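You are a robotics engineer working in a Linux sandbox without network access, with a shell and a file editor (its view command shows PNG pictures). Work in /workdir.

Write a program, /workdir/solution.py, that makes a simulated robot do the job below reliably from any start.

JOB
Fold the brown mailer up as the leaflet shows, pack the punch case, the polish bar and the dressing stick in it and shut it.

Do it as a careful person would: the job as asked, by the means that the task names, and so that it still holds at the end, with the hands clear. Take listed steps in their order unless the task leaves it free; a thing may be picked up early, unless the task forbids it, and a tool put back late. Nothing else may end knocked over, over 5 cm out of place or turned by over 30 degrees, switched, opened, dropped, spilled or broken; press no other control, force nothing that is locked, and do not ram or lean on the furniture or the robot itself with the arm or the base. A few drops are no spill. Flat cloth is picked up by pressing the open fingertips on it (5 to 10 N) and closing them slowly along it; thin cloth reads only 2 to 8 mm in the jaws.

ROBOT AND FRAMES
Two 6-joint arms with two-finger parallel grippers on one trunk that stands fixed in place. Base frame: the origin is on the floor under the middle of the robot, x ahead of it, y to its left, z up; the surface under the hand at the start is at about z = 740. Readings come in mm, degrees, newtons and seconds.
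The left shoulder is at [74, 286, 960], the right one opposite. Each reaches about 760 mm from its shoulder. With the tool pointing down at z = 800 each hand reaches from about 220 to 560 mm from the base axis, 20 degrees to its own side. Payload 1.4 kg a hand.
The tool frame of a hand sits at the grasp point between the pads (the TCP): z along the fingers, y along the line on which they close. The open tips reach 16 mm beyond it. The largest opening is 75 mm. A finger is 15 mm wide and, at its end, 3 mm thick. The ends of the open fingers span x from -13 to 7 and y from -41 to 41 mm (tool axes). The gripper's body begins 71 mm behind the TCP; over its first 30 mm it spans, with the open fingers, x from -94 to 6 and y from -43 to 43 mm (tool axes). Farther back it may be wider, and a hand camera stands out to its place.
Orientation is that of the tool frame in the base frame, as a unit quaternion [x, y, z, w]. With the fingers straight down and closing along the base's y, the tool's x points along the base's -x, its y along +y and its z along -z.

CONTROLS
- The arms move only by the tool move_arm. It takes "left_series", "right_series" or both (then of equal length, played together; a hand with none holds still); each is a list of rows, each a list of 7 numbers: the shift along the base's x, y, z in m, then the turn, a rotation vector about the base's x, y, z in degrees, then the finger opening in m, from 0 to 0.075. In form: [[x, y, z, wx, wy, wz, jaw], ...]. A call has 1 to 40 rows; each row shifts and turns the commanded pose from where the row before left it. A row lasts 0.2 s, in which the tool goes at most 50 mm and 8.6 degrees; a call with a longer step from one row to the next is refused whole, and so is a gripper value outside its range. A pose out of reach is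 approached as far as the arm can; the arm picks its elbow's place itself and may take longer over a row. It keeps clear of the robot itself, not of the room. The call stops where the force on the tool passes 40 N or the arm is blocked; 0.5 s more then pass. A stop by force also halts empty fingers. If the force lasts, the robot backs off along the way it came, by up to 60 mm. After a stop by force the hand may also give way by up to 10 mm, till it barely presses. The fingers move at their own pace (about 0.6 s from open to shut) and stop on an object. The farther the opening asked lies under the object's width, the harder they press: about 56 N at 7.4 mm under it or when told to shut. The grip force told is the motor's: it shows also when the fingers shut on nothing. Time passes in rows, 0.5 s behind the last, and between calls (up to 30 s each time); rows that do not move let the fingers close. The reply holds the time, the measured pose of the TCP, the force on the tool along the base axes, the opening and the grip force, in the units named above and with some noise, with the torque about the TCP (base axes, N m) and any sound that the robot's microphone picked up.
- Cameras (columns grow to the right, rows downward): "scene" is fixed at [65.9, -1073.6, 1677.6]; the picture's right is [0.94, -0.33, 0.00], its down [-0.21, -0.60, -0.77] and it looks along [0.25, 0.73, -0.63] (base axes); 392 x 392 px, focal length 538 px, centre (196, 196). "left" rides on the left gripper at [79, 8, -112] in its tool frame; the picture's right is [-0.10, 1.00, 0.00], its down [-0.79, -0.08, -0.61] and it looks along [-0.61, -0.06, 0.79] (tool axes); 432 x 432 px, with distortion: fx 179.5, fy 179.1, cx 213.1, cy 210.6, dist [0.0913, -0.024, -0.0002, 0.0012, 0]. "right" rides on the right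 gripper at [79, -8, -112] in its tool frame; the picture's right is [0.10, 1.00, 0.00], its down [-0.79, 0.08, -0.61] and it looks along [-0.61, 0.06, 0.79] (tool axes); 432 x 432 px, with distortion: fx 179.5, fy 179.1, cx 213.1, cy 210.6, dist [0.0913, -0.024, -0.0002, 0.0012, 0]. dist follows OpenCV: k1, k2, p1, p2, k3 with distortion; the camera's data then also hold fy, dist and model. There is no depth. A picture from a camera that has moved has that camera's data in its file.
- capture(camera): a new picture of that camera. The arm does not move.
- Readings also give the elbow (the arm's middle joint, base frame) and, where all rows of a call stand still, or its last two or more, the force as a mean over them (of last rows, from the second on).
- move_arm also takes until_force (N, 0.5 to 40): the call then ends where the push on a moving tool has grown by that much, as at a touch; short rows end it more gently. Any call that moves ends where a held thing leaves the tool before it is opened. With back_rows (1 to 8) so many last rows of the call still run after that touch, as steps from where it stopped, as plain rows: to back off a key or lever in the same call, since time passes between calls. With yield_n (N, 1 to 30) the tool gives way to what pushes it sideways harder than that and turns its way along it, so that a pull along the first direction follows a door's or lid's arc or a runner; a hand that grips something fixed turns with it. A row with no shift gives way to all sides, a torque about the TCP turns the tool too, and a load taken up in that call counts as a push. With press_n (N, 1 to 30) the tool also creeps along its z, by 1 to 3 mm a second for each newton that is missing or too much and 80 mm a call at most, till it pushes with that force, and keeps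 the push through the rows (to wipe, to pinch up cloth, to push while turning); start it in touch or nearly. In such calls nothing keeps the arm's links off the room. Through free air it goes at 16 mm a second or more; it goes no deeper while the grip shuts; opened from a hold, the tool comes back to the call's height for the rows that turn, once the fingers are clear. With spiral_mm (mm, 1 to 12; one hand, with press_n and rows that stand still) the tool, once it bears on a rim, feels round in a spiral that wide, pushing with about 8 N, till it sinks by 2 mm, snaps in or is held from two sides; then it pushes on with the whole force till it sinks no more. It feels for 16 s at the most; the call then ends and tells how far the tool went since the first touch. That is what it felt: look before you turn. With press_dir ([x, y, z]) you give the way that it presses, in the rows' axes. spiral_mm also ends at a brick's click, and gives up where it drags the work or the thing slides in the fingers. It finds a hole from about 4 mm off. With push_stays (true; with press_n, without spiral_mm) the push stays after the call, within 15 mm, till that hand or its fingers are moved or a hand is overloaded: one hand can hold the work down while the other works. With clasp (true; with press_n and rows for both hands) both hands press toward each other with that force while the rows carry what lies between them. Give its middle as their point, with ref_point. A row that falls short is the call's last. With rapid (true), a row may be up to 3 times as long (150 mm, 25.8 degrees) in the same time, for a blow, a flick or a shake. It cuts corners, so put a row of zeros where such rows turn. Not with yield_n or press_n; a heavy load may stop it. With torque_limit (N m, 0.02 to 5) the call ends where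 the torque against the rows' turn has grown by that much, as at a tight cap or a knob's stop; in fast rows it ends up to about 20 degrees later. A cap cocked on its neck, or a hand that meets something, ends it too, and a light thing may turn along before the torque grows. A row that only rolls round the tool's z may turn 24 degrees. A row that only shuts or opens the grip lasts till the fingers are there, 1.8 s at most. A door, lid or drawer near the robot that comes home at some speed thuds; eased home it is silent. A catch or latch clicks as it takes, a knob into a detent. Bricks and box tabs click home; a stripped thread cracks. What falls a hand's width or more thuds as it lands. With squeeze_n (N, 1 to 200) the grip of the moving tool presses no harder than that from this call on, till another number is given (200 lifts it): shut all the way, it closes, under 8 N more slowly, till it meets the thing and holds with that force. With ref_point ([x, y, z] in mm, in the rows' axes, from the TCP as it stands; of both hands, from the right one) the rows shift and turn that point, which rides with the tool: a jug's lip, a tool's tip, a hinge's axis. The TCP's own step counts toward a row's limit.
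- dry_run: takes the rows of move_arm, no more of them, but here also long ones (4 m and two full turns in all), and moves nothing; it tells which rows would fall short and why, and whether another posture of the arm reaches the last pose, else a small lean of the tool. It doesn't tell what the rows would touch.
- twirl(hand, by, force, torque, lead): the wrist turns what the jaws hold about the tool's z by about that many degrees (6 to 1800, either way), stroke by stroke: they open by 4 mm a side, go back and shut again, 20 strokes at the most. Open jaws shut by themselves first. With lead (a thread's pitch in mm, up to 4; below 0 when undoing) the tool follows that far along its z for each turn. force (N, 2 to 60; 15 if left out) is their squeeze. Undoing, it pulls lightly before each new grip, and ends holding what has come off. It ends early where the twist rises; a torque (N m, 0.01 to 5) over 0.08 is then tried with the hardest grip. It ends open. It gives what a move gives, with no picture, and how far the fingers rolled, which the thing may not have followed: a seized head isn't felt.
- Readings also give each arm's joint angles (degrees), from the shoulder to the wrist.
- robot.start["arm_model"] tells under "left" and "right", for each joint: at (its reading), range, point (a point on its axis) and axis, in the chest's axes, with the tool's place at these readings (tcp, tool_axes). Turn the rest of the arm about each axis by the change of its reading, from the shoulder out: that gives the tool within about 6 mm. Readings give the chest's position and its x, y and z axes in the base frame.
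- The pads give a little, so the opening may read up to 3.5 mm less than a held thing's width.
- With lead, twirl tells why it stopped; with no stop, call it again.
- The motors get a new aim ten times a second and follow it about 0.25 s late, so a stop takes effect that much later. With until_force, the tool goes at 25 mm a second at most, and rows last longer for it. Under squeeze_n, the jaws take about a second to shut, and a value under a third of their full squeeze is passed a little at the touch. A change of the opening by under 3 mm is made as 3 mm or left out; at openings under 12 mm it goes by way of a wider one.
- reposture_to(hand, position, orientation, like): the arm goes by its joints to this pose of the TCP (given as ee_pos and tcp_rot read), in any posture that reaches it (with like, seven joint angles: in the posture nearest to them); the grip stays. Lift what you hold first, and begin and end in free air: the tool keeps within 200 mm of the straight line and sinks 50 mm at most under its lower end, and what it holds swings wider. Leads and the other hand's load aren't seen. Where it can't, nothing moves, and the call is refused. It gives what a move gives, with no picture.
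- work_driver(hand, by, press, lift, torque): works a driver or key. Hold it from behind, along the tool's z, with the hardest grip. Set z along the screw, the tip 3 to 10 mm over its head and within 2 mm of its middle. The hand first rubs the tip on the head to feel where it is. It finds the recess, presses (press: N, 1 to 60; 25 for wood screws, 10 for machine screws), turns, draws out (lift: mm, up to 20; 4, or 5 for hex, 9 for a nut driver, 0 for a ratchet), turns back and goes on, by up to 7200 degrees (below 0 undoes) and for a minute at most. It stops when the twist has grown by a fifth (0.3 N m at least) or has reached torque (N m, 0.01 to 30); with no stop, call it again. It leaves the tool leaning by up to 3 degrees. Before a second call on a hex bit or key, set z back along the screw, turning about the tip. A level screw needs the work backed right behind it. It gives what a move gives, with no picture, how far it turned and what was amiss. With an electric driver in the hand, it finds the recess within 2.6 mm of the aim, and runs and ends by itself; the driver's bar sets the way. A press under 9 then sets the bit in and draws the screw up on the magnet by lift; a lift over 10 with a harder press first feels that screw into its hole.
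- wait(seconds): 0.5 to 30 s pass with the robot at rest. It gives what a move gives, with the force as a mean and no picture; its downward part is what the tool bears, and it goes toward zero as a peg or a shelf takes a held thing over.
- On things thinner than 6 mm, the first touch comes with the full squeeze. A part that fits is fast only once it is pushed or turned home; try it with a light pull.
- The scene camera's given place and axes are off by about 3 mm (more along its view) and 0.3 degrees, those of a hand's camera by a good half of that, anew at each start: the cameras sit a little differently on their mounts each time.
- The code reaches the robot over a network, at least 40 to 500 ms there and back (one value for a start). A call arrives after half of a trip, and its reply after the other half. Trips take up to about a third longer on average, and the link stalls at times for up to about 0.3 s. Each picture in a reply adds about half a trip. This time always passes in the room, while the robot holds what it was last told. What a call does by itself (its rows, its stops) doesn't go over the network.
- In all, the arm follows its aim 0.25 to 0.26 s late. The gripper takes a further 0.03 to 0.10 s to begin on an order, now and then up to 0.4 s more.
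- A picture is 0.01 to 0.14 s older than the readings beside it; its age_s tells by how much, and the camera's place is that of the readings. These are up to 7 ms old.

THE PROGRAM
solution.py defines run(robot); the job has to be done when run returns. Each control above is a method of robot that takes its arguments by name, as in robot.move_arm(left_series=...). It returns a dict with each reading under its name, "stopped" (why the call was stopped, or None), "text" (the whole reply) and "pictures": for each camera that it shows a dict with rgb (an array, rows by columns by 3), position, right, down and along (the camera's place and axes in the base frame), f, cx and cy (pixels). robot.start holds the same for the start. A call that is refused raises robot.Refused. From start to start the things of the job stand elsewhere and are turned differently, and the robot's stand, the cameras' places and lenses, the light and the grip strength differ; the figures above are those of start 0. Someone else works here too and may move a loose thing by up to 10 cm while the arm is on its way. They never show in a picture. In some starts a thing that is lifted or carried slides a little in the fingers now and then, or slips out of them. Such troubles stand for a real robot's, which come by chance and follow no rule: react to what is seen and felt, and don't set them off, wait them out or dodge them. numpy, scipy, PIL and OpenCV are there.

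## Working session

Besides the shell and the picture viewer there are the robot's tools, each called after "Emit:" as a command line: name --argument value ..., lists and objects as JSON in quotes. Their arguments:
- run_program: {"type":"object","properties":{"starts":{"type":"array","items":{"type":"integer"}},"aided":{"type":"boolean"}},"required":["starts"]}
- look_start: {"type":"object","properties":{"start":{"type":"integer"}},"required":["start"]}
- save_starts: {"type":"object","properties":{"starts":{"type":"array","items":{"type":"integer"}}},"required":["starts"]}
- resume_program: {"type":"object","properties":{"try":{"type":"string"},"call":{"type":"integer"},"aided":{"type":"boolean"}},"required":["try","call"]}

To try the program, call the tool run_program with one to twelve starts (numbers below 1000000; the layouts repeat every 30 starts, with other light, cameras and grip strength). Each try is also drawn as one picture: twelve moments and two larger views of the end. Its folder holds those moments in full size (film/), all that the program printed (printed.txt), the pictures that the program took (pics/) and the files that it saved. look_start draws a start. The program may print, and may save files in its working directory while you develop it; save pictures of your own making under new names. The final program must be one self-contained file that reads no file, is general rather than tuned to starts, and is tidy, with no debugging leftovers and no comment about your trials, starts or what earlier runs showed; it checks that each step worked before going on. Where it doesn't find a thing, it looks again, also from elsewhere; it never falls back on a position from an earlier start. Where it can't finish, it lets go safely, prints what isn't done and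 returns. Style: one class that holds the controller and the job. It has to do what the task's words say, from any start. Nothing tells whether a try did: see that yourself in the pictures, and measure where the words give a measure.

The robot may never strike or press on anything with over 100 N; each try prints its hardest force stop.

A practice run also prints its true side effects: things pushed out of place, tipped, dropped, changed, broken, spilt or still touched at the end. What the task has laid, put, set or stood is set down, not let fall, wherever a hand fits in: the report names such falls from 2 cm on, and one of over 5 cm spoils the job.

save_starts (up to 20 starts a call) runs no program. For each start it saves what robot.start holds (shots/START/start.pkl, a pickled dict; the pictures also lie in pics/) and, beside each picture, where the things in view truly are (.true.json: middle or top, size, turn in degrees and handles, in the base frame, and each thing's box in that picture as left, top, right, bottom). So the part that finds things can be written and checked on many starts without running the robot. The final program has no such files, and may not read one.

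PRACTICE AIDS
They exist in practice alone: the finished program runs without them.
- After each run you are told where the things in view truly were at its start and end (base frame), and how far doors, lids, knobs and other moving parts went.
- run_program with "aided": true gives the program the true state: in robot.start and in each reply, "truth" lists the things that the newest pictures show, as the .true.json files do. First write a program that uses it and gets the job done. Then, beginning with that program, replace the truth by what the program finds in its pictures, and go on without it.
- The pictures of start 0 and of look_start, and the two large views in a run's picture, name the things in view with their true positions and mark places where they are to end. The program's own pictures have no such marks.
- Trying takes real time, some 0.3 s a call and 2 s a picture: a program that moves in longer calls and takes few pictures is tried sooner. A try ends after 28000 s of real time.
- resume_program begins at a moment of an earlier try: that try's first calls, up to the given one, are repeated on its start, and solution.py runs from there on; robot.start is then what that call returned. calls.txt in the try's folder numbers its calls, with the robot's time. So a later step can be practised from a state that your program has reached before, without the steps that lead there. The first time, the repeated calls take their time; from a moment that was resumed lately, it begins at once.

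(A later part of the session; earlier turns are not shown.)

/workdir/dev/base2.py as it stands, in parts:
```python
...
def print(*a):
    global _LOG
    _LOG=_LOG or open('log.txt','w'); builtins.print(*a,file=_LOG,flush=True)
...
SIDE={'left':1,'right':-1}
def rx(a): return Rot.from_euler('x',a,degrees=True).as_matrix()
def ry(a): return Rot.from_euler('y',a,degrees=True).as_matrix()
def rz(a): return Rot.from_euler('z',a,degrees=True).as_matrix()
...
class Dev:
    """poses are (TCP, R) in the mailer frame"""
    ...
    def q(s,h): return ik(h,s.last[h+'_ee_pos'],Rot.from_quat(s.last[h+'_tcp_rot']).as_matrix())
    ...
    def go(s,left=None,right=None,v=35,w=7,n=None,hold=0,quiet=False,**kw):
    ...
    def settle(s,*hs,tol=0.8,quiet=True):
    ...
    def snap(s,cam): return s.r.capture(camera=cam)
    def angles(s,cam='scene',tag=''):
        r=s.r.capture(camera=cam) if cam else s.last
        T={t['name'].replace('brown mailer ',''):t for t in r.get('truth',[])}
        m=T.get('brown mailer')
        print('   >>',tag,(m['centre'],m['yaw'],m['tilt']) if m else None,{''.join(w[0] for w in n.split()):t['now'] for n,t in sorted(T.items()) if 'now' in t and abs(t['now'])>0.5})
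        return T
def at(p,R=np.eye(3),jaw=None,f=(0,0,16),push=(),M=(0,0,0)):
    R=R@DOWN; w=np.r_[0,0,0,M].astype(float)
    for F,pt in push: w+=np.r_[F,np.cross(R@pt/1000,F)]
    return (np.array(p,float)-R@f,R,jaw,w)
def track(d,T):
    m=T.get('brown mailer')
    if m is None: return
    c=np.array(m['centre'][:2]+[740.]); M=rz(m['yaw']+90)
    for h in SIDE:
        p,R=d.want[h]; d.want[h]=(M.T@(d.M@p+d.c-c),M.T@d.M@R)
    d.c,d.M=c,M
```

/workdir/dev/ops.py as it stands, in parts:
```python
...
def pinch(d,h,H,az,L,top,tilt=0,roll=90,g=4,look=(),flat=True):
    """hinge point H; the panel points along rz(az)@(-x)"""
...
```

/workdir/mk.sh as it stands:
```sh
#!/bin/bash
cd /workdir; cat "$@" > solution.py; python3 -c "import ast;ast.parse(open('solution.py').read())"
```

View /workdir/start0/pics/000_scene.png

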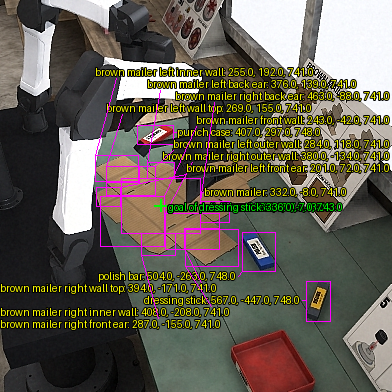

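```bash
cd /workdir && ls v runs/026_start27 && cat mont.py && cat dev/cal0.py dev/vis0.py && cat runs/026_start27/log.txt | tail -30
```

```text
runs/026_start27:
calls.txt
film
film.png
log.txt
pics
printed.txt
solution.py

v:
a.png
all0.png
all1.png
b.png
cal.pkl
cal1.pkl
s0_left.png
s0_right.png
s0_scene.png
import sys,glob,cv2,numpy as np
# mont.py run cam [cols scale crop(x0,y0,x1,y1) first last]
run=sorted(glob.glob(f'runs/{sys.argv[1]}*'))[-1]; cam=sys.argv[2]
kw=dict(a.split('=') for a in sys.argv[3:])
fs=sorted(glob.glob(f'{run}/pics/*_{cam}.png')) if cam!='film' else sorted(glob.glob(f'{run}/film/*.png'))
if 'n' in kw:
    ns=set(int(x) for x in kw['n'].split(',')); fs=[f for f in fs if int(f.split('/')[-1].split('_')[0]) in ns]
if 'r' in kw:
    a,b=map(int,kw['r'].split(',')); fs=[f for f in fs if a<=int(f.split('/')[-1].split('_')[0])<=b]
if 'last' in kw: fs=fs[-int(kw['last']):]
ims=[]
for f in fs:
    im=cv2.imread(f)
    if 'left' in f or 'right' in f: im=im[::-1,::-1].copy()
    if cam=='*': im=cv2.resize(im,(432,432))
    if 'c' in kw: x0,y0,x1,y1=map(int,kw['c'].split(',')); im=im[y0:y1,x0:x1]
    s=float(kw.get('s',1)); im=cv2.resize(im,None,fx=s,fy=s,interpolation=cv2.INTER_CUBIC if s>1 else cv2.INTER_AREA)
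    cv2.putText(im,f.split('/')[-1][:-4],(3,14),0,0.5,(0,255,255),1); ims.append(im)
k=int(kw.get('k',4))
while len(ims)%k: ims.append(0*ims[0])
out=np.vstack([np.hstack(ims[i:i+k]) for i in range(0,len(ims),k)]); cv2.imwrite(kw.get('o','v/a.png'),out); print(run,out.shape)
import sys,pickle,numpy as np,cv2
sys.path.insert(0,'dev')
from vis0 import *
from scipy.optimize import least_squares
np.set_printoptions(precision=2,suppress=True,linewidth=200)
def rz(a): return Rot.from_euler('z',a,degrees=True).as_matrix()
HALF=[[(-131.5,14),(-131.5,92)],[(-130,100),(-128,125),(-112,150),(-66,150)],[(-59,153),(-59,169)],[(-55,181),(-55,246)],[(-12,249),(12,249)],[(55,246),(55,181)],[(59,169),(59,153)],
 [(66,150),(112,150),(128,125),(130,105)],[(192,152),(220,152)],[(250,83),(285,83)],[(313,55),(313,0)]]
def samples(half,step=5):
    P=[];N=[];I=[]
    for s in (1,-1):
        k=0
        for line in half:
            for a,b in zip(line,line[1:]):
                a=np.array(a,float);b=np.array(b,float);L=np.linalg.norm(b-a);t=(b-a)/L
                for u in np.linspace(1.5,L-1.5,max(2,int(L/step))):
                    p=a+t*u; P.append([p[0],s*p[1],0]); N.append([-t[1],s*t[0],0]); I.append(k)
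                k+=1
    return np.array(P),np.array(N),np.array(I)
def chroma(rgb):
    f=rgb.astype(np.float32); return (f[...,0]-f[...,1])/(f.sum(2)+20)
def moved(pic,x):
    R=Rot.from_rotvec(x[3:],degrees=True).as_matrix(); q=dict(pic)
    q['position']=np.array(pic['position'])+x[:3]
    for k in('right','down','along'): q[k]=R@np.array(pic[k])
    return q
def samp(im,uv): 
    return cv2.remap(im,uv[...,0].astype(np.float32),uv[...,1].astype(np.float32),cv2.INTER_LINEAR,borderValue=np.nan,borderMode=cv2.BORDER_CONSTANT)
def measure(pic,P,N,rng,masks):
    P=P.copy(); away=((P-pic['position'])*N).sum(1)>0; P[:,2]+=np.where(away,3,0)
    T=np.cross(N,[0,0,1]); uv=project(pic,P); t=project(pic,P+T)-uv; n=project(pic,P+N)-uv
    m=np.stack([t[:,1],-t[:,0]],1); m/=np.linalg.norm(m,axis=1)[:,None]+1e-9; m*=np.sign((m*n).sum(1))[:,None]
    s=np.arange(-rng-4,rng+4.01,0.5); pts=uv[:,None]+s[None,:,None]*m[:,None]
    card,green,rg=[samp(x,pts) for x in masks]
    k=8; ker=np.ones(6)/6
    cs=np.cumsum(np.nan_to_num(card),1); gs=np.cumsum(np.nan_to_num(green),1)
    idx=np.arange(k,len(s)-k)
    sc=(cs[:,idx-2]-cs[:,idx-8])/6*(gs[:,idx+8]-gs[:,idx+2])/6-0.003*np.abs(s[idx])
    j=idx[sc.argmax(1)]; ok=(sc.max(1)>0.55)&((P-pic['position'])@pic['along']>0.45*np.linalg.norm(P-pic['position'],axis=1))
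    off=np.zeros(len(P))
    for i in np.where(ok)[0]:
        w=rg[i,j[i]-8:j[i]+9]; a,b=w[:3].mean(),w[-3:].mean()
        fr=np.clip((w-b)/(a-b+1e-9),-.2,1.2); off[i]=s[j[i]-8]-0.25+0.5*fr.sum()
    ok&=np.isfinite(off)
    return P[ok],(uv+off[:,None]*m)[ok],m[ok],ok,(n*m).sum(1)[ok]
def masks_of(rgb):
    f=cv2.GaussianBlur(rgb.astype(np.float32),(0,0),0.6); S=f.sum(2)+20
    a=(f[...,0]-f[...,1])/S; b=(f[...,1]-f[...,2])/S
    card=((a>0.025)&(b>0.03)&(a<0.17)).astype(np.float32); green=((a<-0.02)&(b>-0.03)&(S>110)).astype(np.float32)
    return card,green,rgb[...,0].astype(np.float32)-rgb[...,1]*0.5-rgb[...,2]*0.5
def fit(pic,c,yaw,half,x=None):
    P,N,I=samples(half); M=rz(yaw); P=P@M.T+[c[0],c[1],740]; N=N@M.T
    ms=masks_of(pic['rgb']); x=np.zeros(6) if x is None else x
    for rng in (25,15,8,4,3):
        Q,uv,m,ok,sc=measure(moved(pic,x),P,N,rng,ms)
        def f(x): return np.r_[((project(moved(pic,x),Q)-uv)*m).sum(1),x[:3]/30,x[3:]/10]
        r=least_squares(f,x,loss='cauchy',f_scale=max(0.6,rng/6)); x=r.x
    res=r.fun[:-6]
    return x,res,I[ok],sc,np.sqrt(np.diag(np.linalg.inv(r.jac.T@r.jac)))
SETS={27:('runs/013_start27/log.pkl',(372,45),1),24:('runs/013_start24/log.pkl',(322,2),4)}
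if __name__=='__main__':
    out={}
    for k,(f,c,yaw) in SETS.items():
        st,log=pickle.load(open(f,'rb')); out[k]=[]
        for h,rep,pic in log:
            x,res,I,sc,sd=fit(pic,c,yaw,HALF); out[k].append((x,res,I,sc,sd))
            if k==27: print(k,h,x,len(res),round(np.median(abs(res)),2),sd[:3])
    pickle.dump(out,open('v/cal.pkl','wb'))
import cv2,numpy as np,pickle
from scipy.spatial.transform import Rotation as Rot
def project(pic,P):
    d=np.asarray(P,float)-pic['position']
    z=d@pic['along']; zz=np.maximum(z,1e-3); x=d@pic['right']/zz; y=d@pic['down']/zz
    k=pic.get('dist',np.zeros(5)); r2=np.minimum(x*x+y*y,3.2); g=1+k[0]*r2+k[1]*r2*r2
    xd=x*g+2*k[2]*x*y+k[3]*(r2+2*x*x); yd=y*g+k[2]*(r2+2*y*y)+2*k[3]*x*y
    return np.stack([pic['f']*xd+pic['cx'],pic.get('fy',pic['f'])*yd+pic['cy']],-1)
def ortho(pic,c,yaw,z,xr,yr,sc):
    xs=np.arange(xr[1],xr[0],-1/sc); ys=np.arange(yr[1],yr[0],-1/sc)
    X,Y=np.meshgrid(xs,ys,indexing='ij'); a=np.radians(yaw)
    P=np.stack([c[0]+X*np.cos(a)-Y*np.sin(a),c[1]+X*np.sin(a)+Y*np.cos(a),0*X+z],-1)
    uv=project(pic,P).astype(np.float32)
    return cv2.remap(pic['rgb'][...,::-1].copy(),uv[...,0],uv[...,1],cv2.INTER_CUBIC)
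def grid(im,xr,yr,sc,step=50):
    for x in range(int(np.ceil(xr[0]/step))*step,xr[1],step):
        v=int((xr[1]-x)*sc); cv2.line(im,(0,v),(im.shape[1],v),(0,0,255),1); cv2.putText(im,str(x),(2,v-2),0,0.4,(255,255,255),1)
    for y in range(int(np.ceil(yr[0]/step))*step,yr[1],step):
        u=int((yr[1]-y)*sc); cv2.line(im,(u,0),(u,im.shape[0]),(0,0,255),1); cv2.putText(im,str(y),(u+2,10),0,0.4,(255,255,255),1)
    return im
   >>  ([438.0, 42.0, 741.0], -92.0, 0) {'fw': 72.2, 'lfe': 1.0, 'lwt': 0.9, 'rbe': 1.2, 'rfe': -1.3}
t150.3 l tip[33.9 65.2  1.7] err[-3.   5.   0.9] [ 0.7  0.5 -0.1] F[-5.9, 0.1, 12.9] jaw 0.0 
t152.0 r tip[-91.4 -25.9  53.5] err[ 0.9 -1.5  8.6] [ 0.2 -0.2 -0.1] F[-0.1, 1.1, 1.7] jaw 0.0 
   >> 125 ([439.0, 42.0, 741.0], -92.0, 0) {'fw': 127.9, 'lbe': 1.3, 'lfe': 0.7, 'llw': 1.3, 'lwt': 0.9, 'rbe': 1.2, 'rfe': -1.3}
   >> 1 ([439.0, 42.0, 741.0], -92.0, 0) {'fw': 127.9, 'lbe': 1.3, 'lfe': 0.6, 'llw': 1.3, 'lwt': 0.9, 'rbe': 1.2, 'rfe': -1.3}
   >> free ([439.0, 42.0, 741.0], -92.0, 0) {'fw': 76.7, 'lbe': 1.3, 'lfe': 0.6, 'llw': 1.3, 'lwt': 0.9, 'rfe': -1.3}
   >> 125 ([439.0, 42.0, 741.0], -92.0, 0) {'fw': 129.0, 'lbe': 1.3, 'llw': 1.3, 'lwt': 0.9, 'rbe': 1.2, 'rfe': -1.3}
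   >> 10 ([439.0, 42.0, 741.0], -92.0, 0) {'fw': 129.2, 'lbe': 1.3, 'llw': 1.3, 'lwt': 0.8, 'rbe': 1.2, 'rfe': -1.3}
   >> free ([439.0, 42.0, 741.0], -92.0, 0) {'fw': 77.0, 'lbe': 1.3, 'llw': 1.3, 'lwt': 0.8, 'rfe': -1.3}
   >> 125 ([439.0, 42.0, 741.0], -92.0, 0) {'fw': 126.4, 'lbe': 1.3, 'llw': 1.3, 'lwt': 0.8, 'rbe': 1.2, 'rfe': -1.3}
   >> 30 ([439.0, 41.0, 741.0], -92.0, 0) {'fw': 126.8, 'lbe': 1.2, 'llw': 1.2, 'lwt': 0.8, 'rbe': 1.1, 'rfe': -1.3}
   >> free ([439.0, 41.0, 741.0], -92.0, 0) {'fw': 77.8, 'lbe': 1.2, 'llw': 1.2, 'lwt': 0.8, 'rfe': -1.3}
   >> 125 ([439.0, 41.0, 741.0], -92.0, 0) {'fw': 128.3, 'lbe': 1.2, 'llw': 1.2, 'lwt': 0.8, 'rbe': 1.1, 'rfe': -1.2}
   >> 120 ([439.0, 41.0, 741.0], -92.0, 0) {'fw': 129.5, 'lbe': 1.1, 'llw': 1.1, 'lwt': 0.7, 'rbe': 1.0, 'rfe': -1.1}
   >> free ([439.0, 41.0, 741.0], -92.0, 0) {'fw': 76.5, 'lbe': 1.1, 'llw': 1.1, 'lwt': 0.7, 'rfe': -1.1}
   >> 125 ([439.0, 41.0, 741.0], -92.0, 0) {'fw': 127.5, 'lbe': 1.1, 'llw': 1.1, 'lwt': 0.7, 'rbe': 1.0, 'rfe': -1.1}
   >> 1 ([439.0, 41.0, 741.0], -92.0, 0) {'fw': 127.5, 'lbe': 1.1, 'llw': 1.1, 'lwt': 0.7, 'rbe': 1.0, 'rfe': -1.1}
   >> free ([439.0, 41.0, 741.0], -92.0, 0) {'fw': 75.8, 'lbe': 1.0, 'llw': 1.1, 'lwt': 0.7, 'rfe': -1.1}
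   >> 125 ([439.0, 41.0, 741.0], -92.0, 0) {'fw': 126.7, 'lbe': 1.0, 'llw': 1.0, 'lwt': 0.7, 'rbe': 1.0, 'rfe': -1.1}
   >> 300 ([440.0, 41.0, 741.0], -91.0, 0) {'fw': 128.0, 'lbe': 0.7, 'llw': 0.7, 'rbe': 0.7, 'rfe': -0.8}
   >> free ([440.0, 41.0, 741.0], -91.0, 0) {'fw': 76.4, 'lbe': 0.7, 'llw': 0.7, 'rfe': -0.8}
   >> free ([440.0, 41.0, 741.0], -91.0, 0) {'fw': 75.5, 'lbe': 0.7, 'llw': 0.7, 'rfe': -0.8}
   >> free ([440.0, 41.0, 741.0], -91.0, 0) {'fw': 75.1, 'lbe': 0.7, 'llw': 0.7, 'rfe': -0.7}
   >> free ([440.0, 41.0, 741.0], -91.0, 0) {'fw': 74.8, 'lbe': 0.7, 'llw': 0.7, 'rfe': -0.7}
   >> free ([440.0, 41.0, 741.0], -91.0, 0) {'fw': 74.8, 'lbe': 0.6, 'llw': 0.6, 'rfe': -0.7}
```

```bash
cd /workdir && python3 - <<'E'
import cv2,glob
print(sorted(glob.glob('runs/0*/pics/*'))[:5])
E
ls runs/005_start27/pics runs/003_start0/pics | head -60
```

```text
['runs/003_start0/pics/000_left.json', 'runs/003_start0/pics/000_left.png', 'runs/003_start0/pics/000_right.json', 'runs/003_start0/pics/000_right.png', 'runs/003_start0/pics/000_scene.json']
runs/003_start0/pics:
000_left.json
000_left.png
000_right.json
000_right.png
000_scene.json
000_scene.png
005_right.json
005_right.png
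007_right.json
007_right.png
009_right.json
009_right.png
010_scene.json
010_scene.png

runs/005_start27/pics:
000_left.json
000_left.png
000_right.json
000_right.png
000_scene.json
000_scene.png
003_left.json
003_left.png
005_right.json
005_right.png
010_left.json
010_left.png
011_right.json
011_right.png
014_left.json
014_left.png
016_left.json
016_left.png
018_left.json
018_left.png
021_left.json
021_left.png
023_left.json
023_left.png
025_left.json
025_left.png
028_left.json
028_left.png
030_left.json
030_left.png
032_left.json
032_left.png
035_left.json
035_left.png
036_scene.json
036_scene.png
```

View /workdir/runs/026_start27/film.png

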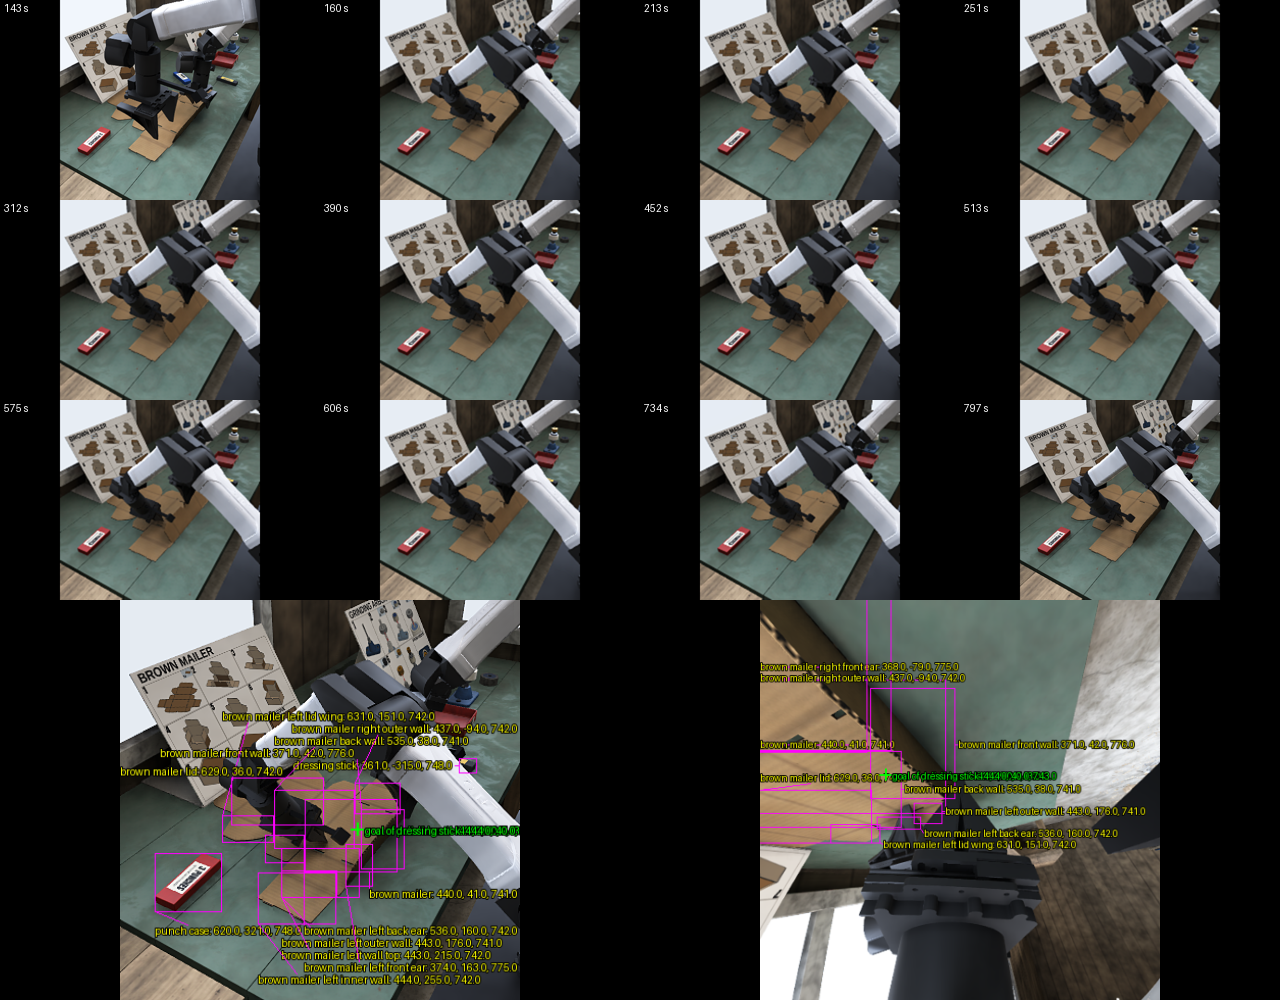

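```bash
cd /workdir && cat dev/e10.py
cat > dev/e11.py <<'E'
def hold(d,h,x,y,N=14,lean=35):
    s=SIDE[h]; R=rx(-s*lean)@rz(-s*60); f=(-9,0,16)
    f=(7,0,16)
    d.go(**{h:at([x,y,110],R,0,f)},quiet=True); d.go(**{h:at([x,y,10],R,0,f)},v=20,quiet=True)
    d.go(**{h:[at([x,y,2],R,0,f),at([x,y,2],R,0,f,[([0,0,-N],f)])]},v=4,hold=1)
    return lambda:d.go(**{h:[at([x,y,2],R,0,f),at([x,y,110],R,0,f)]},quiet=True)
def run(robot):
    d=Dev(robot); track(d,d.angles('scene'))
    d.go(right=at([-100,-150,140],rx(30)@rz(90),75),quiet=True)
    hold(d,'left',0,40)
    th=84; u=np.array([-np.cos(np.radians(th)),0,np.sin(np.radians(th))]); n=np.array([u[2],0,-u[0]]); O=np.array([-59,-95,1.5]); Y=np.array([0,-1,0])
    R=ry(th-90)@rx(30)@rz(90)
    def E(e,r=38,h=35,j=75,F=1):
        c,s=np.cos(np.radians(e)),np.sin(np.radians(e)); t=n*c-Y*s
        p=O+h*u+r*(c*Y+s*n)-t*(1.5+abs(c)*2+abs(s)*8); f=(-1,-j/2-1.5,16)
        return at(p,R,j,f,[(t*F*0.00186*(0.4*max(e,0)+8)/r*1000,f)])
    d.go(right=E(-45,h=110,F=0),quiet=True); d.go(right=E(-45,F=0),v=20); d.angles('right')
    for a,b in ((-45,30),(30,60),(60,90),(90,125)):
        d.go(right=[E(e) for e in np.linspace(a,b,6)[1:]]); d.angles('right',b)
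    d.snap('scene')
    d.go(right=[E(e,j=j) for e,j in zip(np.linspace(125,160,6),np.linspace(75,19,6))],n=2,hold=2,squeeze_n=200); d.angles('right','sq')
    d.go(right=[E(e,j=j,h=h,F=0) for e,j,h in ((150,35,40),(140,50,55),(130,60,90))],hold=1); d.angles('right','free'); d.angles()
E
./mk.sh dev/base2.py dev/ops.py dev/e11.py
```

```text
def run(robot):
    d=Dev(robot); track(d,d.angles('right')); y=-30
    d.go(left=at([20,60,60],rx(-35),0),right=at([-110,y,100],rx(25)@rz(60),0),quiet=True)
    d.go(left=[at([30,60,1],rx(-35),0,(7,0,16)),at([30,60,1],rx(-35),0,(7,0,16),[([0,0,-12],(7,0,16))])],v=15)
    R=rx(25)@rz(60)
    G=lambda a,r,F=0:at(np.array([-59,y,1.5])+ry(a-90)@[-2,0,r],R,0,(7,0,16),[(ry(a-90)@[F,0,0],(7,0,16))])
    d.go(right=G(50,55),v=15)
    for a,t in ((125,1),(125,10),(125,30),(125,120),(125,1),(125,300)):
        d.go(right=[G(b,55,np.clip((b-80)/14,0,6)) for b in np.linspace(70,a,9)],quiet=True); d.angles('right',a)
        for k in range(int(np.ceil(t/30))): robot.wait(seconds=min(t,30))
        d.angles('right',t)
        d.go(right=[G(b,55,np.clip((b-80)/14,0,6)) for b in np.linspace(a,55,9)],quiet=True); d.angles('right','free')
    for k in range(4): robot.wait(seconds=30); d.angles('right','free')
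```

Emit:
resume_program --try "024_start27" --call 82 --aided true

```text
start 27: the program ran to its end; ended at 175 s after 22 calls; force stops 0; side effects: parcel is still touched; picture: runs/027_start27/film.png
truly, at the start (base frame, mm): brown mailer middle [372.0, 45.0, 741.0], turned -89.0 degrees; punch case middle [620.0, 321.0, 748.0], turned 93.0 degrees; brown mailer inside top [376.0, 45.0, 743.0], turned -89.0 degrees; polish bar middle [560.0, -230.0, 748.0], turned 149.0 degrees; dressing stick middle [361.0, -315.0, 748.0], turned -6.0 degrees; brown mailer right inner wall middle [376.0, -169.0, 741.0], turned to 0.0 degrees (shut 90.0, open 0.0); brown mailer right wall top middle [375.0, -130.0, 741.0], turned to 0.0 degrees (shut 90.0, open 0.0); brown mailer right outer wall middle [375.0, -90.0, 741.0], turned to -0.0 degrees (shut 90.0, open 0.0); brown mailer left front ear middle [276.0, 165.0, 741.0], turned to -0.0 degrees (shut 90.0, open 0.0); brown mailer left outer wall middle [370.0, 180.0, 741.0], turned to -0.0 degrees (shut 90.0, open 0.0); brown mailer right back ear middle [469.0, -75.0, 741.0], turned to 0.0 degrees (shut 90.0, open 0.0); brown mailer front wall middle [277.0, 43.0, 741.0], turned to -0.0 degrees (shut 90.0, open 0.0); brown mailer right front ear middle [280.0, -78.0, 741.0], turned to -0.0 degrees (shut 90.0, open 0.0); brown mailer left wall top middle [370.0, 220.0, 741.0], turned to 0.0 degrees (shut 90.0, open 0.0); brown mailer left inner wall middle [369.0, 259.0, 741.0], turned to 0.0 degrees (shut 90.0, open 0.0); brown mailer left back ear middle [465.0, 168.0, 741.0], turned to 0.0 degrees (shut 90.0, open 0.0)
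truly, at the end (base frame, mm): brown mailer middle [439.0, 41.0, 741.0], turned -92.0 degrees; punch case middle [620.0, 321.0, 748.0], turned 93.0 degrees; brown mailer inside top [443.0, 41.0, 743.0], turned -92.0 degrees; polish bar middle [560.0, -230.0, 748.0], turned 149.0 degrees; brown mailer right front ear middle [366.0, -78.0, 775.0], turned to 1.3 degrees (shut 90.0, open 0.0); brown mailer left outer wall middle [443.0, 176.0, 742.0], turned to 0.4 degrees (shut 90.0, open 0.0); brown mailer front wall middle [369.0, 43.0, 776.0], turned to 72.1 degrees (shut 90.0, open 0.0); brown mailer left front ear middle [373.0, 164.0, 775.0], turned to 1.0 degrees (shut 90.0, open 0.0); brown mailer back wall middle [535.0, 38.0, 741.0], turned to 0.0 degrees (shut 90.0, open 0.0); brown mailer left back ear middle [537.0, 160.0, 742.0], turned to 1.3 degrees (shut 90.0, open 0.0); brown mailer left wall top middle [444.0, 216.0, 742.0], turned to 0.9 degrees (shut 90.0, open 0.0); brown mailer right outer wall middle [435.0, -94.0, 742.0], turned to 0.0 degrees (shut 90.0, open 0.0); brown mailer right wall top middle [434.0, -134.0, 742.0], turned to 1.0 degrees (shut 90.0, open 0.0); brown mailer left inner wall middle [445.0, 255.0, 743.0], turned to 0.2 degrees (shut 90.0, open 0.0); brown mailer right inner wall middle [433.0, -173.0, 742.0], turned to -0.2 degrees (shut 90.0, open 0.0); brown mailer right back ear middle [530.0, -83.0, 742.0], turned to 1.2 degrees (shut 90.0, open 0.0)
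truly, parts that move: brown mailer right inner wall turns from 90 (shut) to 0 (open) degrees: 0 at the start, -0.2 to 0 on the way, -0.2 at the end; brown mailer right wall top turns from 90 (shut) to 0 (open) degrees: 0 at the start, 0 to 1.4 on the way, 1 at the end; brown mailer right outer wall turns from 90 (shut) to 0 (open) degrees: -0 at the start, -1.5 to 0.1 on the way, 0 at the end; brown mailer left front ear turns from 90 (shut) to 0 (open) degrees: -0 at the start, -0 to 1 on the way, 1 at the end; brown mailer left outer wall turns from 90 (shut) to 0 (open) degrees: -0 at the start, -0 to 0.6 on the way, 0.4 at the end; brown mailer right back ear turns from 90 (shut) to 0 (open) degrees: 0 at the start, 0 to 1.2 on the way, 1.2 at the end; brown mailer front wall turns from 90 (shut) to 0 (open) degrees: -0 at the start, -0 to 105.9 on the way, 72.1 at the end; brown mailer right front ear turns from 90 (shut) to 0 (open) degrees: -0 at the start, -1.3 to 11.5 on the way, 1.3 at the end
```

```bash
cd /workdir && cat $(ls -d runs/*/ | tail -1)log.txt
```

```text
   >>  ([438.0, 42.0, 741.0], -92.0, 0) {'fw': 72.2, 'lfe': 1.0, 'lwt': 0.9, 'rbe': 1.2, 'rfe': -1.3}
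t154.0 l tip[-1.1 40.3  4.1] err[-4.6  5.  -1.3] [0.9 0.4 0.1] F[-3.9, 2.2, 17.3] jaw 0.0 
t157.0 r tip[-135.8 -119.1   31.2] err[-1.7 -2.5  2.9] [ 0.2 -0.2  0.2] F[-1.4, 0.3, 1.4] jaw 74.5 
   >>  ([438.0, 41.0, 741.0], -92.0, 0) {'fw': 72.1, 'lbe': 1.3, 'lfe': 1.0, 'lwt': 0.9, 'rfe': -1.3}
t159.4 r tip[ -90.8 -129.3   36. ] err[-1.9  2.8  2.7] [1.2 0.1 0.8] F[-1.7, 1.6, -0.5] jaw 74.5 
   >> 30 ([438.0, 41.0, 741.0], -92.0, 0) {'fw': 95.7, 'lbe': 1.3, 'lfe': 1.0, 'lwt': 0.9, 'rfe': 9.6}
t161.8 r tip[ -85.7 -126.2   36.3] err[-11.9  -3.2   1.7] [-0.2  2.1 -0. ] F[-6.4, -4.2, 3.9] jaw 74.1 
   >> 60 ([439.0, 41.0, 742.0], -92.0, 0) {'fw': 102.4, 'lbe': 1.3, 'lfe': 1.0, 'lwt': 0.9, 'rfe': 11.4, 'row': -0.6, 'rwt': 0.6}
t164.3 r tip[ -87.4 -115.6   31.3] err[-22.8  -9.8  -4.2] [-1.6  4.6 -0.6] F[-7.8, -7.1, 3.4] jaw 74.1 
   >> 90 ([439.0, 41.0, 742.0], -92.0, 0) {'fw': 105.9, 'lbe': 1.3, 'lfe': 1.0, 'low': 0.6, 'lwt': 0.9, 'rfe': 11.2, 'row': -1.4, 'rwt': 1.4}
t166.9 r tip[-93.5 -87.2  30.8] err[-27.   -5.4  -4.5] [-1.1  5.2  0.5] F[-9.3, -6.1, 2.7] jaw 74.5 
   >> 125 ([439.0, 41.0, 742.0], -92.0, 0) {'fw': 102.3, 'lbe': 1.3, 'lfe': 1.0, 'lwt': 0.9, 'rfe': 10.6, 'rwt': 1.2}
t171.8 r tip[-83.  -64.   32.1] err[-26.6  -1.7  -4.4] [-0.3  5.4  1. ] F[-2.0, -2.0, 0.9] jaw 18.7 
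   >> sq ([439.0, 41.0, 741.0], -92.0, 0) {'fw': 93.6, 'lbe': 1.3, 'lfe': 1.0, 'lwt': 0.9, 'rbe': 1.2, 'rfe': 1.4, 'rwt': 1.2}
t174.2 r tip[-66.4 -77.   95.8] err[-1.2  0.9  4.7] [1.3 0.2 0.6] F[-4.2, -1.4, -1.6] jaw 60.2 
   >> free ([439.0, 41.0, 741.0], -92.0, 0) {'fw': 72.1, 'lbe': 1.3, 'lfe': 1.0, 'lwt': 0.9, 'rbe': 1.2, 'rfe': 1.3, 'rwt': 1.0}
   >>  ([439.0, 41.0, 741.0], -92.0, 0) {'fw': 72.1, 'lbe': 1.3, 'lfe': 1.0, 'lwt': 0.9, 'rbe': 1.2, 'rfe': 1.3, 'rwt': 1.0}
```

```bash
cd /workdir && python3 mont.py 027 right c=60,60,380,300 s=1.2 k=3 r=86,100
```

```text
Traceback (most recent call last):
  File "/workdir/mont.py", line 21, in <module>
    out=np.vstack([np.hstack(ims[i:i+k]) for i in range(0,len(ims),k)]); cv2.imwrite(kw.get('o','v/a.png'),out); print(run,out.shape)
ValueError: need at least one array to concatenate
```

View /workdir/v/a.png

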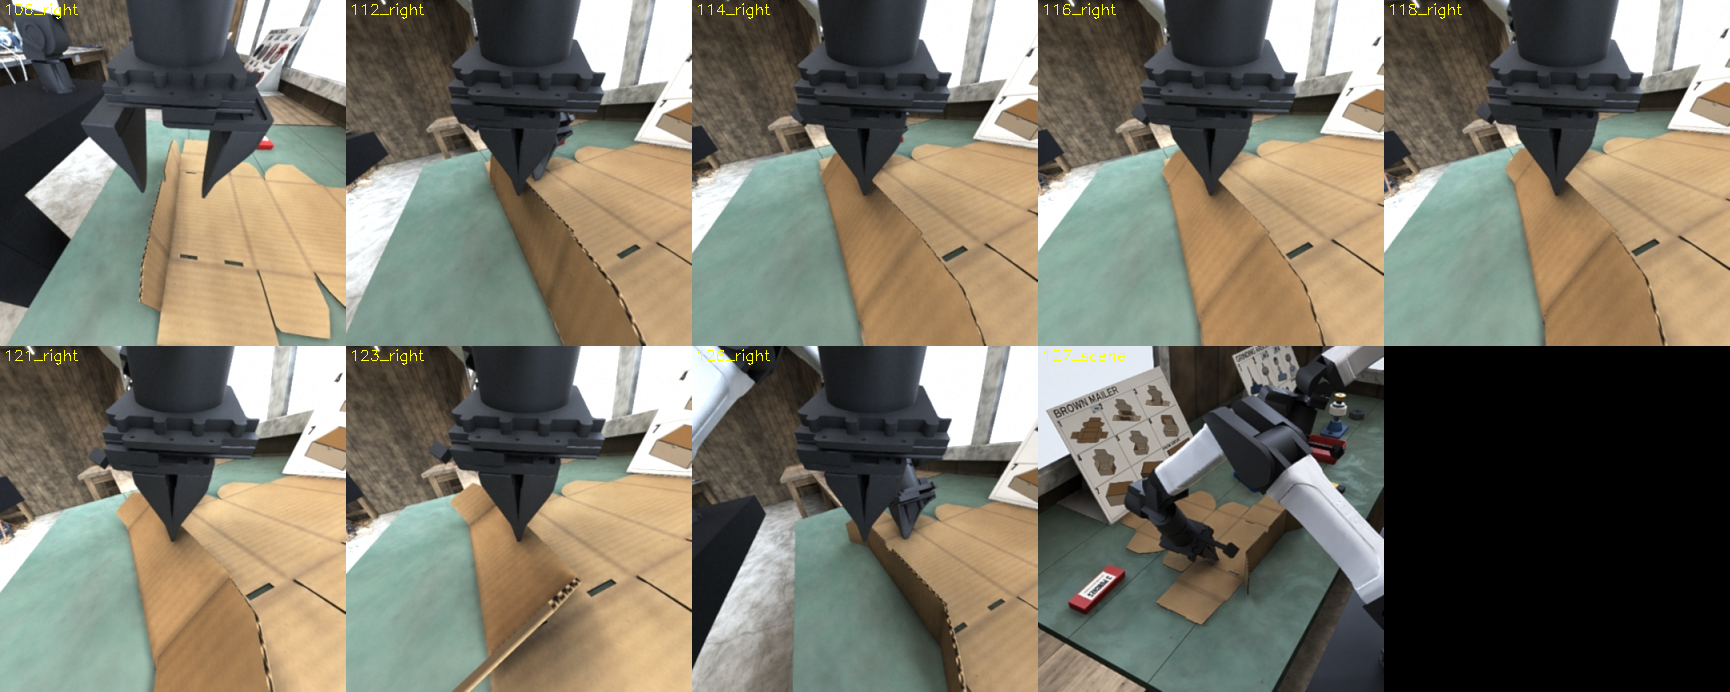

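```bash
cd /workdir && ls runs/027_start27/pics | grep png | tr '\n' ' '; python3 mont.py 027 right c=60,100,400,400 s=1.1 k=3 last=7 && python3 - <<'E'
import cv2
im=cv2.imread('/workdir/v/a.png'); cv2.imwrite('/workdir/v/a.png',im[:660])
E
```

```text
106_scene.png 114_right.png 116_right.png 118_right.png 121_right.png 123_right.png 124_scene.png 126_right.png 128_right.png 129_scene.png runs/027_start27 (990, 1122, 3)
```

View /workdir/v/a.png

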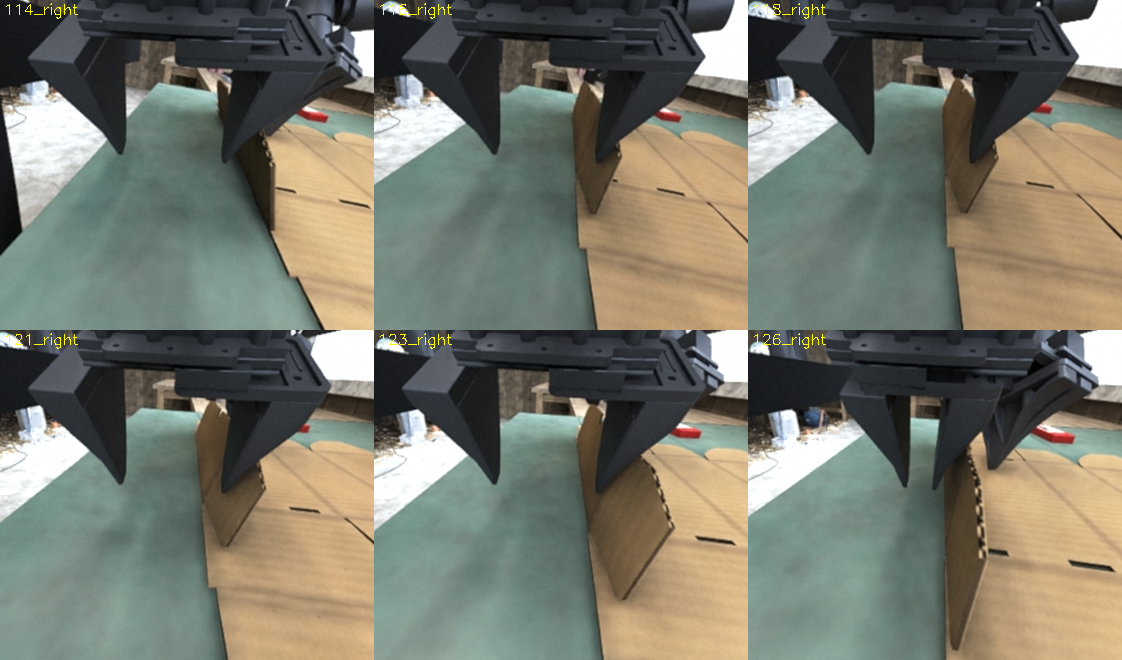

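```bash
cd /workdir
cat >> dev/ops.py <<'E'
def hold(d,h,x,y,N=14,lean=35):
    s=SIDE[h]; R=rx(-s*lean)@rz(-s*60); f=(7,0,16)
    d.go(**{h:at([x,y,110],R,0,f)},quiet=True); d.go(**{h:at([x,y,10],R,0,f)},v=20,quiet=True)
    d.go(**{h:[at([x,y,2],R,0,f),at([x,y,2],R,0,f,[([0,0,-N],f)])]},v=4,hold=1,quiet=True)
    return lambda:d.go(**{h:[at([x,y,2],R,0,f),at([x,y,110],R,0,f)]},quiet=True)
E
cat > dev/e12.py <<'E'
def run(robot):
    d=Dev(robot); track(d,d.angles('scene'))
    W=lambda th:ry(th-90); O=np.array([-59,-95,1.5])
    def E(e,th=72,r=38,h=42,j=None,M=0,lean=0):
        A=W(th)@rz(e); return at(O+A@[0,-r,h],A@rx(lean)@rz(-90),j,(-1,0,16),M=(0,0,M*0.003*(0.4*max(e,0)+8)))
    d.go(right=E(15,h=130,j=50),quiet=True)
    hold(d,'left',20,55)
    d.go(right=E(15),v=20); d.settle('right'); d.go(right=E(15,j=0),hold=3,squeeze_n=200); d.angles('right')
    for a,b in ((15,45),(45,90),(90,125),(125,155)):
        d.go(right=[E(e,78,M=1) for e in np.linspace(a,b,8)[1:]]); d.angles('right',b)
    d.snap('scene')
    d.go(right=[E(e,75) for e in np.linspace(155,85,10)]); d.angles('right','back')
    d.go(right=E(85,75,j=40),hold=3); d.go(right=E(85,75,h=130)); d.angles('right','free'); d.angles()
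E
./mk.sh dev/base2.py dev/ops.py dev/e12.py
cat > lg.sh <<'E'
#!/bin/bash
cd /workdir; f=$(ls -d runs/*/ | tail -1); cat ${f}log.txt | tail -${1:-60}; grep -A12 Traceback ${f}printed.txt | tail -6
E
chmod +x lg.sh
```

```text
(no output)
```

Emit:
resume_program --try "024_start27" --call 82 --aided true

```text
start 27: the program ran to its end; ended at 189 s after 27 calls; force stops 0; side effects: parcel is still touched; picture: runs/028_start27/film.png
truly, at the start (base frame, mm): brown mailer middle [372.0, 45.0, 741.0], turned -89.0 degrees; punch case middle [620.0, 321.0, 748.0], turned 93.0 degrees; brown mailer inside top [376.0, 45.0, 743.0], turned -89.0 degrees; polish bar middle [560.0, -230.0, 748.0], turned 149.0 degrees; dressing stick middle [361.0, -315.0, 748.0], turned -6.0 degrees; brown mailer right inner wall middle [376.0, -169.0, 741.0], turned to 0.0 degrees (shut 90.0, open 0.0); brown mailer right wall top middle [375.0, -130.0, 741.0], turned to 0.0 degrees (shut 90.0, open 0.0); brown mailer right outer wall middle [375.0, -90.0, 741.0], turned to -0.0 degrees (shut 90.0, open 0.0); brown mailer left front ear middle [276.0, 165.0, 741.0], turned to -0.0 degrees (shut 90.0, open 0.0); brown mailer left outer wall middle [370.0, 180.0, 741.0], turned to -0.0 degrees (shut 90.0, open 0.0); brown mailer right back ear middle [469.0, -75.0, 741.0], turned to 0.0 degrees (shut 90.0, open 0.0); brown mailer front wall middle [277.0, 43.0, 741.0], turned to -0.0 degrees (shut 90.0, open 0.0); brown mailer right front ear middle [280.0, -78.0, 741.0], turned to -0.0 degrees (shut 90.0, open 0.0); brown mailer left wall top middle [370.0, 220.0, 741.0], turned to 0.0 degrees (shut 90.0, open 0.0); brown mailer left inner wall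 middle [369.0, 259.0, 741.0], turned to 0.0 degrees (shut 90.0, open 0.0); brown mailer left back ear middle [465.0, 168.0, 741.0], turned to 0.0 degrees (shut 90.0, open 0.0)
truly, at the end (base frame, mm): brown mailer middle [439.0, 41.0, 741.0], turned -92.0 degrees; punch case middle [620.0, 321.0, 748.0], turned 93.0 degrees; brown mailer inside top [443.0, 41.0, 743.0], turned -92.0 degrees; polish bar middle [560.0, -230.0, 748.0], turned 149.0 degrees; dressing stick middle [361.0, -315.0, 748.0], turned -6.0 degrees; brown mailer left outer wall middle [443.0, 176.0, 742.0], turned to 0.1 degrees (shut 90.0, open 0.0); brown mailer left back ear middle [537.0, 160.0, 742.0], turned to 1.3 degrees (shut 90.0, open 0.0); brown mailer back wall middle [534.0, 38.0, 741.0], turned to 0.0 degrees (shut 90.0, open 0.0); brown mailer left front ear middle [373.0, 165.0, 775.0], turned to 0.9 degrees (shut 90.0, open 0.0); brown mailer right front ear middle [391.0, -55.0, 783.0], turned to 84.9 degrees (shut 90.0, open 0.0); brown mailer front wall middle [369.0, 43.0, 776.0], turned to 72.3 degrees (shut 90.0, open 0.0); brown mailer left wall top middle [444.0, 216.0, 742.0], turned to 0.8 degrees (shut 90.0, open 0.0); brown mailer left inner wall middle [445.0, 255.0, 742.0], turned to 0.2 degrees (shut 90.0, open 0.0); brown mailer right outer wall middle [435.0, -94.0, 742.0], turned to 0.1 degrees (shut 90.0, open 0.0); brown mailer left lid wing middle [632.0, 150.0, 742.0], turned to 1.3 degrees (shut 90.0, open 0.0); brown mailer right wall top middle [433.0, -134.0, 742.0], turned to 0.4 degrees (shut 90.0, open 0.0)
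truly, parts that move: brown mailer right inner wall turns from 90 (shut) to 0 (open) degrees: 0 at the start, -0.2 to 0 on the way, -0.2 at the end; brown mailer right wall top turns from 90 (shut) to 0 (open) degrees: 0 at the start, 0 to 0.5 on the way, 0.4 at the end; brown mailer right outer wall turns from 90 (shut) to 0 (open) degrees: -0 at the start, -0 to 0.1 on the way, 0.1 at the end; brown mailer left front ear turns from 90 (shut) to 0 (open) degrees: -0 at the start, -0 to 1 on the way, 0.9 at the end; brown mailer left outer wall turns from 90 (shut) to 0 (open) degrees: -0 at the start, -0 to 0.1 on the way, 0.1 at the end; brown mailer right back ear turns from 90 (shut) to 0 (open) degrees: 0 at the start, 0 to 1.2 on the way, 1.2 at the end; brown mailer front wall turns from 90 (shut) to 0 (open) degrees: -0 at the start, -0 to 78.5 on the way, 72.3 at the end; brown mailer right front ear turns from 90 (shut) to 0 (open) degrees: -0 at the start, -1.3 to 155.6 on the way, 84.9 at the end
```

```bash
cd /workdir && ./lg.sh
```

```text
   >>  ([438.0, 42.0, 741.0], -92.0, 0) {'fw': 72.2, 'lfe': 1.0, 'lwt': 0.9, 'rbe': 1.2, 'rfe': -1.3}
t159.9 r tip[ -64.7 -131.3   47.6] err[-1.7 -0.4  3.2] [-0.5  0.5  0. ] F[-3.5, -1.3, 0.9] jaw 50.7 
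t165.0 r tip[ -63.4 -130.8   44.7] err[-0.5 -0.1  0.3] [ 0.1 -0.1 -0.3] F[1.6, 1.0, -1.1] jaw 50.7 settled 3
t167.0 r tip[ -64.7 -130.5   44.5] err[-1.7  0.2  0.2] [ 0.3  0.3 -0.2] F[0.9, 0.4, 0.7] jaw 2.0 
   >>  ([438.0, 42.0, 742.0], -92.0, 0) {'fw': 72.2, 'lbe': 1.3, 'lfe': 1.0, 'lwt': 0.9, 'rfe': 14.7}
t170.1 r tip[ -43.9 -121.    47.7] err[-1.6  0.1 -0.3] [0.2 0.6 0.1] F[-3.2, -2.5, -0.4] jaw 2.0 
   >> 45 ([438.0, 41.0, 741.0], -92.0, 0) {'fw': 78.5, 'lbe': 1.3, 'lfe': 1.0, 'lwt': 0.9, 'rfe': 44.9}
t173.0 r tip[-33.6 -95.9  50. ] err[-2.  -0.9 -0.3] [0.2 0.3 0.5] F[-4.6, -2.1, 1.1] jaw 2.0 
   >> 90 ([439.0, 41.0, 741.0], -92.0, 0) {'fw': 78.1, 'lbe': 1.3, 'lfe': 1.0, 'lwt': 0.9, 'rbe': 1.2, 'rfe': 90.1}
t175.8 r tip[-40.1 -74.7  48.9] err[-2.  -0.9  0. ] [-0.2  0.2  1. ] F[-7.1, -4.4, -0.3] jaw 2.0 
   >> 125 ([439.0, 41.0, 741.0], -92.0, 0) {'fw': 78.1, 'lbe': 1.3, 'lfe': 1.0, 'lwt': 0.9, 'rbe': 1.2, 'rfe': 125.7}
t178.6 r tip[-54.2 -63.   46.4] err[-1.8 -1.6  0.6] [ 0.1 -0.4  0.9] F[2.3, 2.6, -0.3] jaw 2.0 
   >> 155 ([439.0, 41.0, 741.0], -92.0, 0) {'fw': 77.3, 'lbe': 1.3, 'lfe': 1.0, 'lwt': 0.9, 'rfe': 155.6}
t184.4 r tip[-34.7 -99.7  51.7] err[-0.5 -1.4  0.1] [-0.4 -0.   0.4] F[1.4, 0.1, 1.5] jaw 2.0 
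   >> back ([439.0, 41.0, 741.0], -92.0, 0) {'fw': 74.9, 'lbe': 1.3, 'lfe': 1.0, 'lwt': 0.8, 'rbe': 1.2, 'rfe': 85.8}
t186.8 r tip[-33.7 -99.3  52. ] err[ 0.5 -1.1  0.4] [-0.  -0.2 -0.1] F[-0.3, 1.6, 0.3] jaw 40.1 
t188.2 r tip[-50.5 -97.4 136.2] err[ 6.3  0.8 -0.5] [ 0.1 -0.8 -0.1] F[3.0, 1.7, -3.1] jaw 40.1 
   >> free ([439.0, 41.0, 741.0], -92.0, 0) {'fw': 72.3, 'lbe': 1.3, 'lfe': 0.9, 'llw': 1.3, 'lwt': 0.8, 'rfe': 84.9}
   >>  ([439.0, 41.0, 741.0], -92.0, 0) {'fw': 72.3, 'lbe': 1.3, 'lfe': 0.9, 'llw': 1.3, 'lwt': 0.8, 'rfe': 84.9}
```

```bash
cd /workdir
tail -5 runs/028_start27/calls.txt | cut -c1-150
cat > dev/e13.py <<'E'
def run(robot):
    d=Dev(robot); track(d,d.angles('scene')); h='right'; s=-1
    d.go(right=at([0,-215,120],np.eye(3),75),quiet=True)
    P=pinch(d,h,(0,-180),90,69.3,50,-5,roll=-90)
    d.go(right=[P(15,40),P(40,20),P(50,0)],quiet=True); d.angles('right')
    un=lambda a:np.array([0,s*np.cos(np.radians(a)),np.sin(np.radians(a))])
    def pt(a,b,c,r=50): return np.array([0,s*98,1.5])+75.3*un(a)+6.7*un(a+b)+r*un(a+b+c)-1.5*un(a+b+c+90)
    def B(p,t,j,F=(0,0,0)): f=(0,-s*j/2,16); return at(p,ry(-10)@rx(-s*t),j,f,[(np.array(F),f)])
    k=0.0035; Mc=lambda c:k*(0.4*c+8)
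    d.go(right=[B([0,s*270,60],50,0),B([0,s*262,8],50,0)],quiet=True); d.go(right=B([0,s*236,9],50,0),v=8); d.angles('right')
    seq=[(5,2,23),(20,5,25),(35,9,26),(50,13,27),(65,18,29),(80,22,31)]
    for part in (seq[:2],seq[2:4],seq[4:]):
        d.go(right=[B(pt(*q)-4*un(sum(q)+90),50,0,un(sum(q)+90)*Mc(q[0])/0.12) for q in part],v=12); d.angles('right',part[-1])
    def pin(b,c,a=90,zA=35):
        p=pt(a,b,c); dw=abs(p[1]-s*100); dz=np.clip(p[2]-zA,0,np.sqrt(max(75**2-dw**2,0)))
        return B(p,np.degrees(np.arctan2(dz,dw)),np.hypot(dz,dw),un(a+b+c+90)*Mc(c)/0.05*[1,0,1]+[0,-s*0.5,0])
    d.go(right=B(pt(80,22,31)-2*un(223),55,75,un(223)*1.2),hold=2); d.angles('right','open')
    for part in ([(25,32),(35,38),(45,45)],[(52,52),(60,60)],[(68,68),(75,75)],[(82,82),(90,90)]):
        d.go(right=[pin(*q) for q in part],n=3); d.angles('right',part[-1])
    d.snap('scene')
    d.go(right=(None,None,5),hold=3); d.angles('right','sq')
    p,R=d.want[h]
    d.go(right=(p,R,40,np.zeros(6)),hold=3); d.angles('right','open'); d.go(right=(p+[0,0,100],R)); d.angles('right'); d.angles()
E
./mk.sh dev/base2.py dev/ops.py dev/e13.py
```

```text
105 184.7 s capture
106 186.8 s move_arm
107 188.2 s move_arm
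108 188.6 s capture
109 189.1 s capture
```

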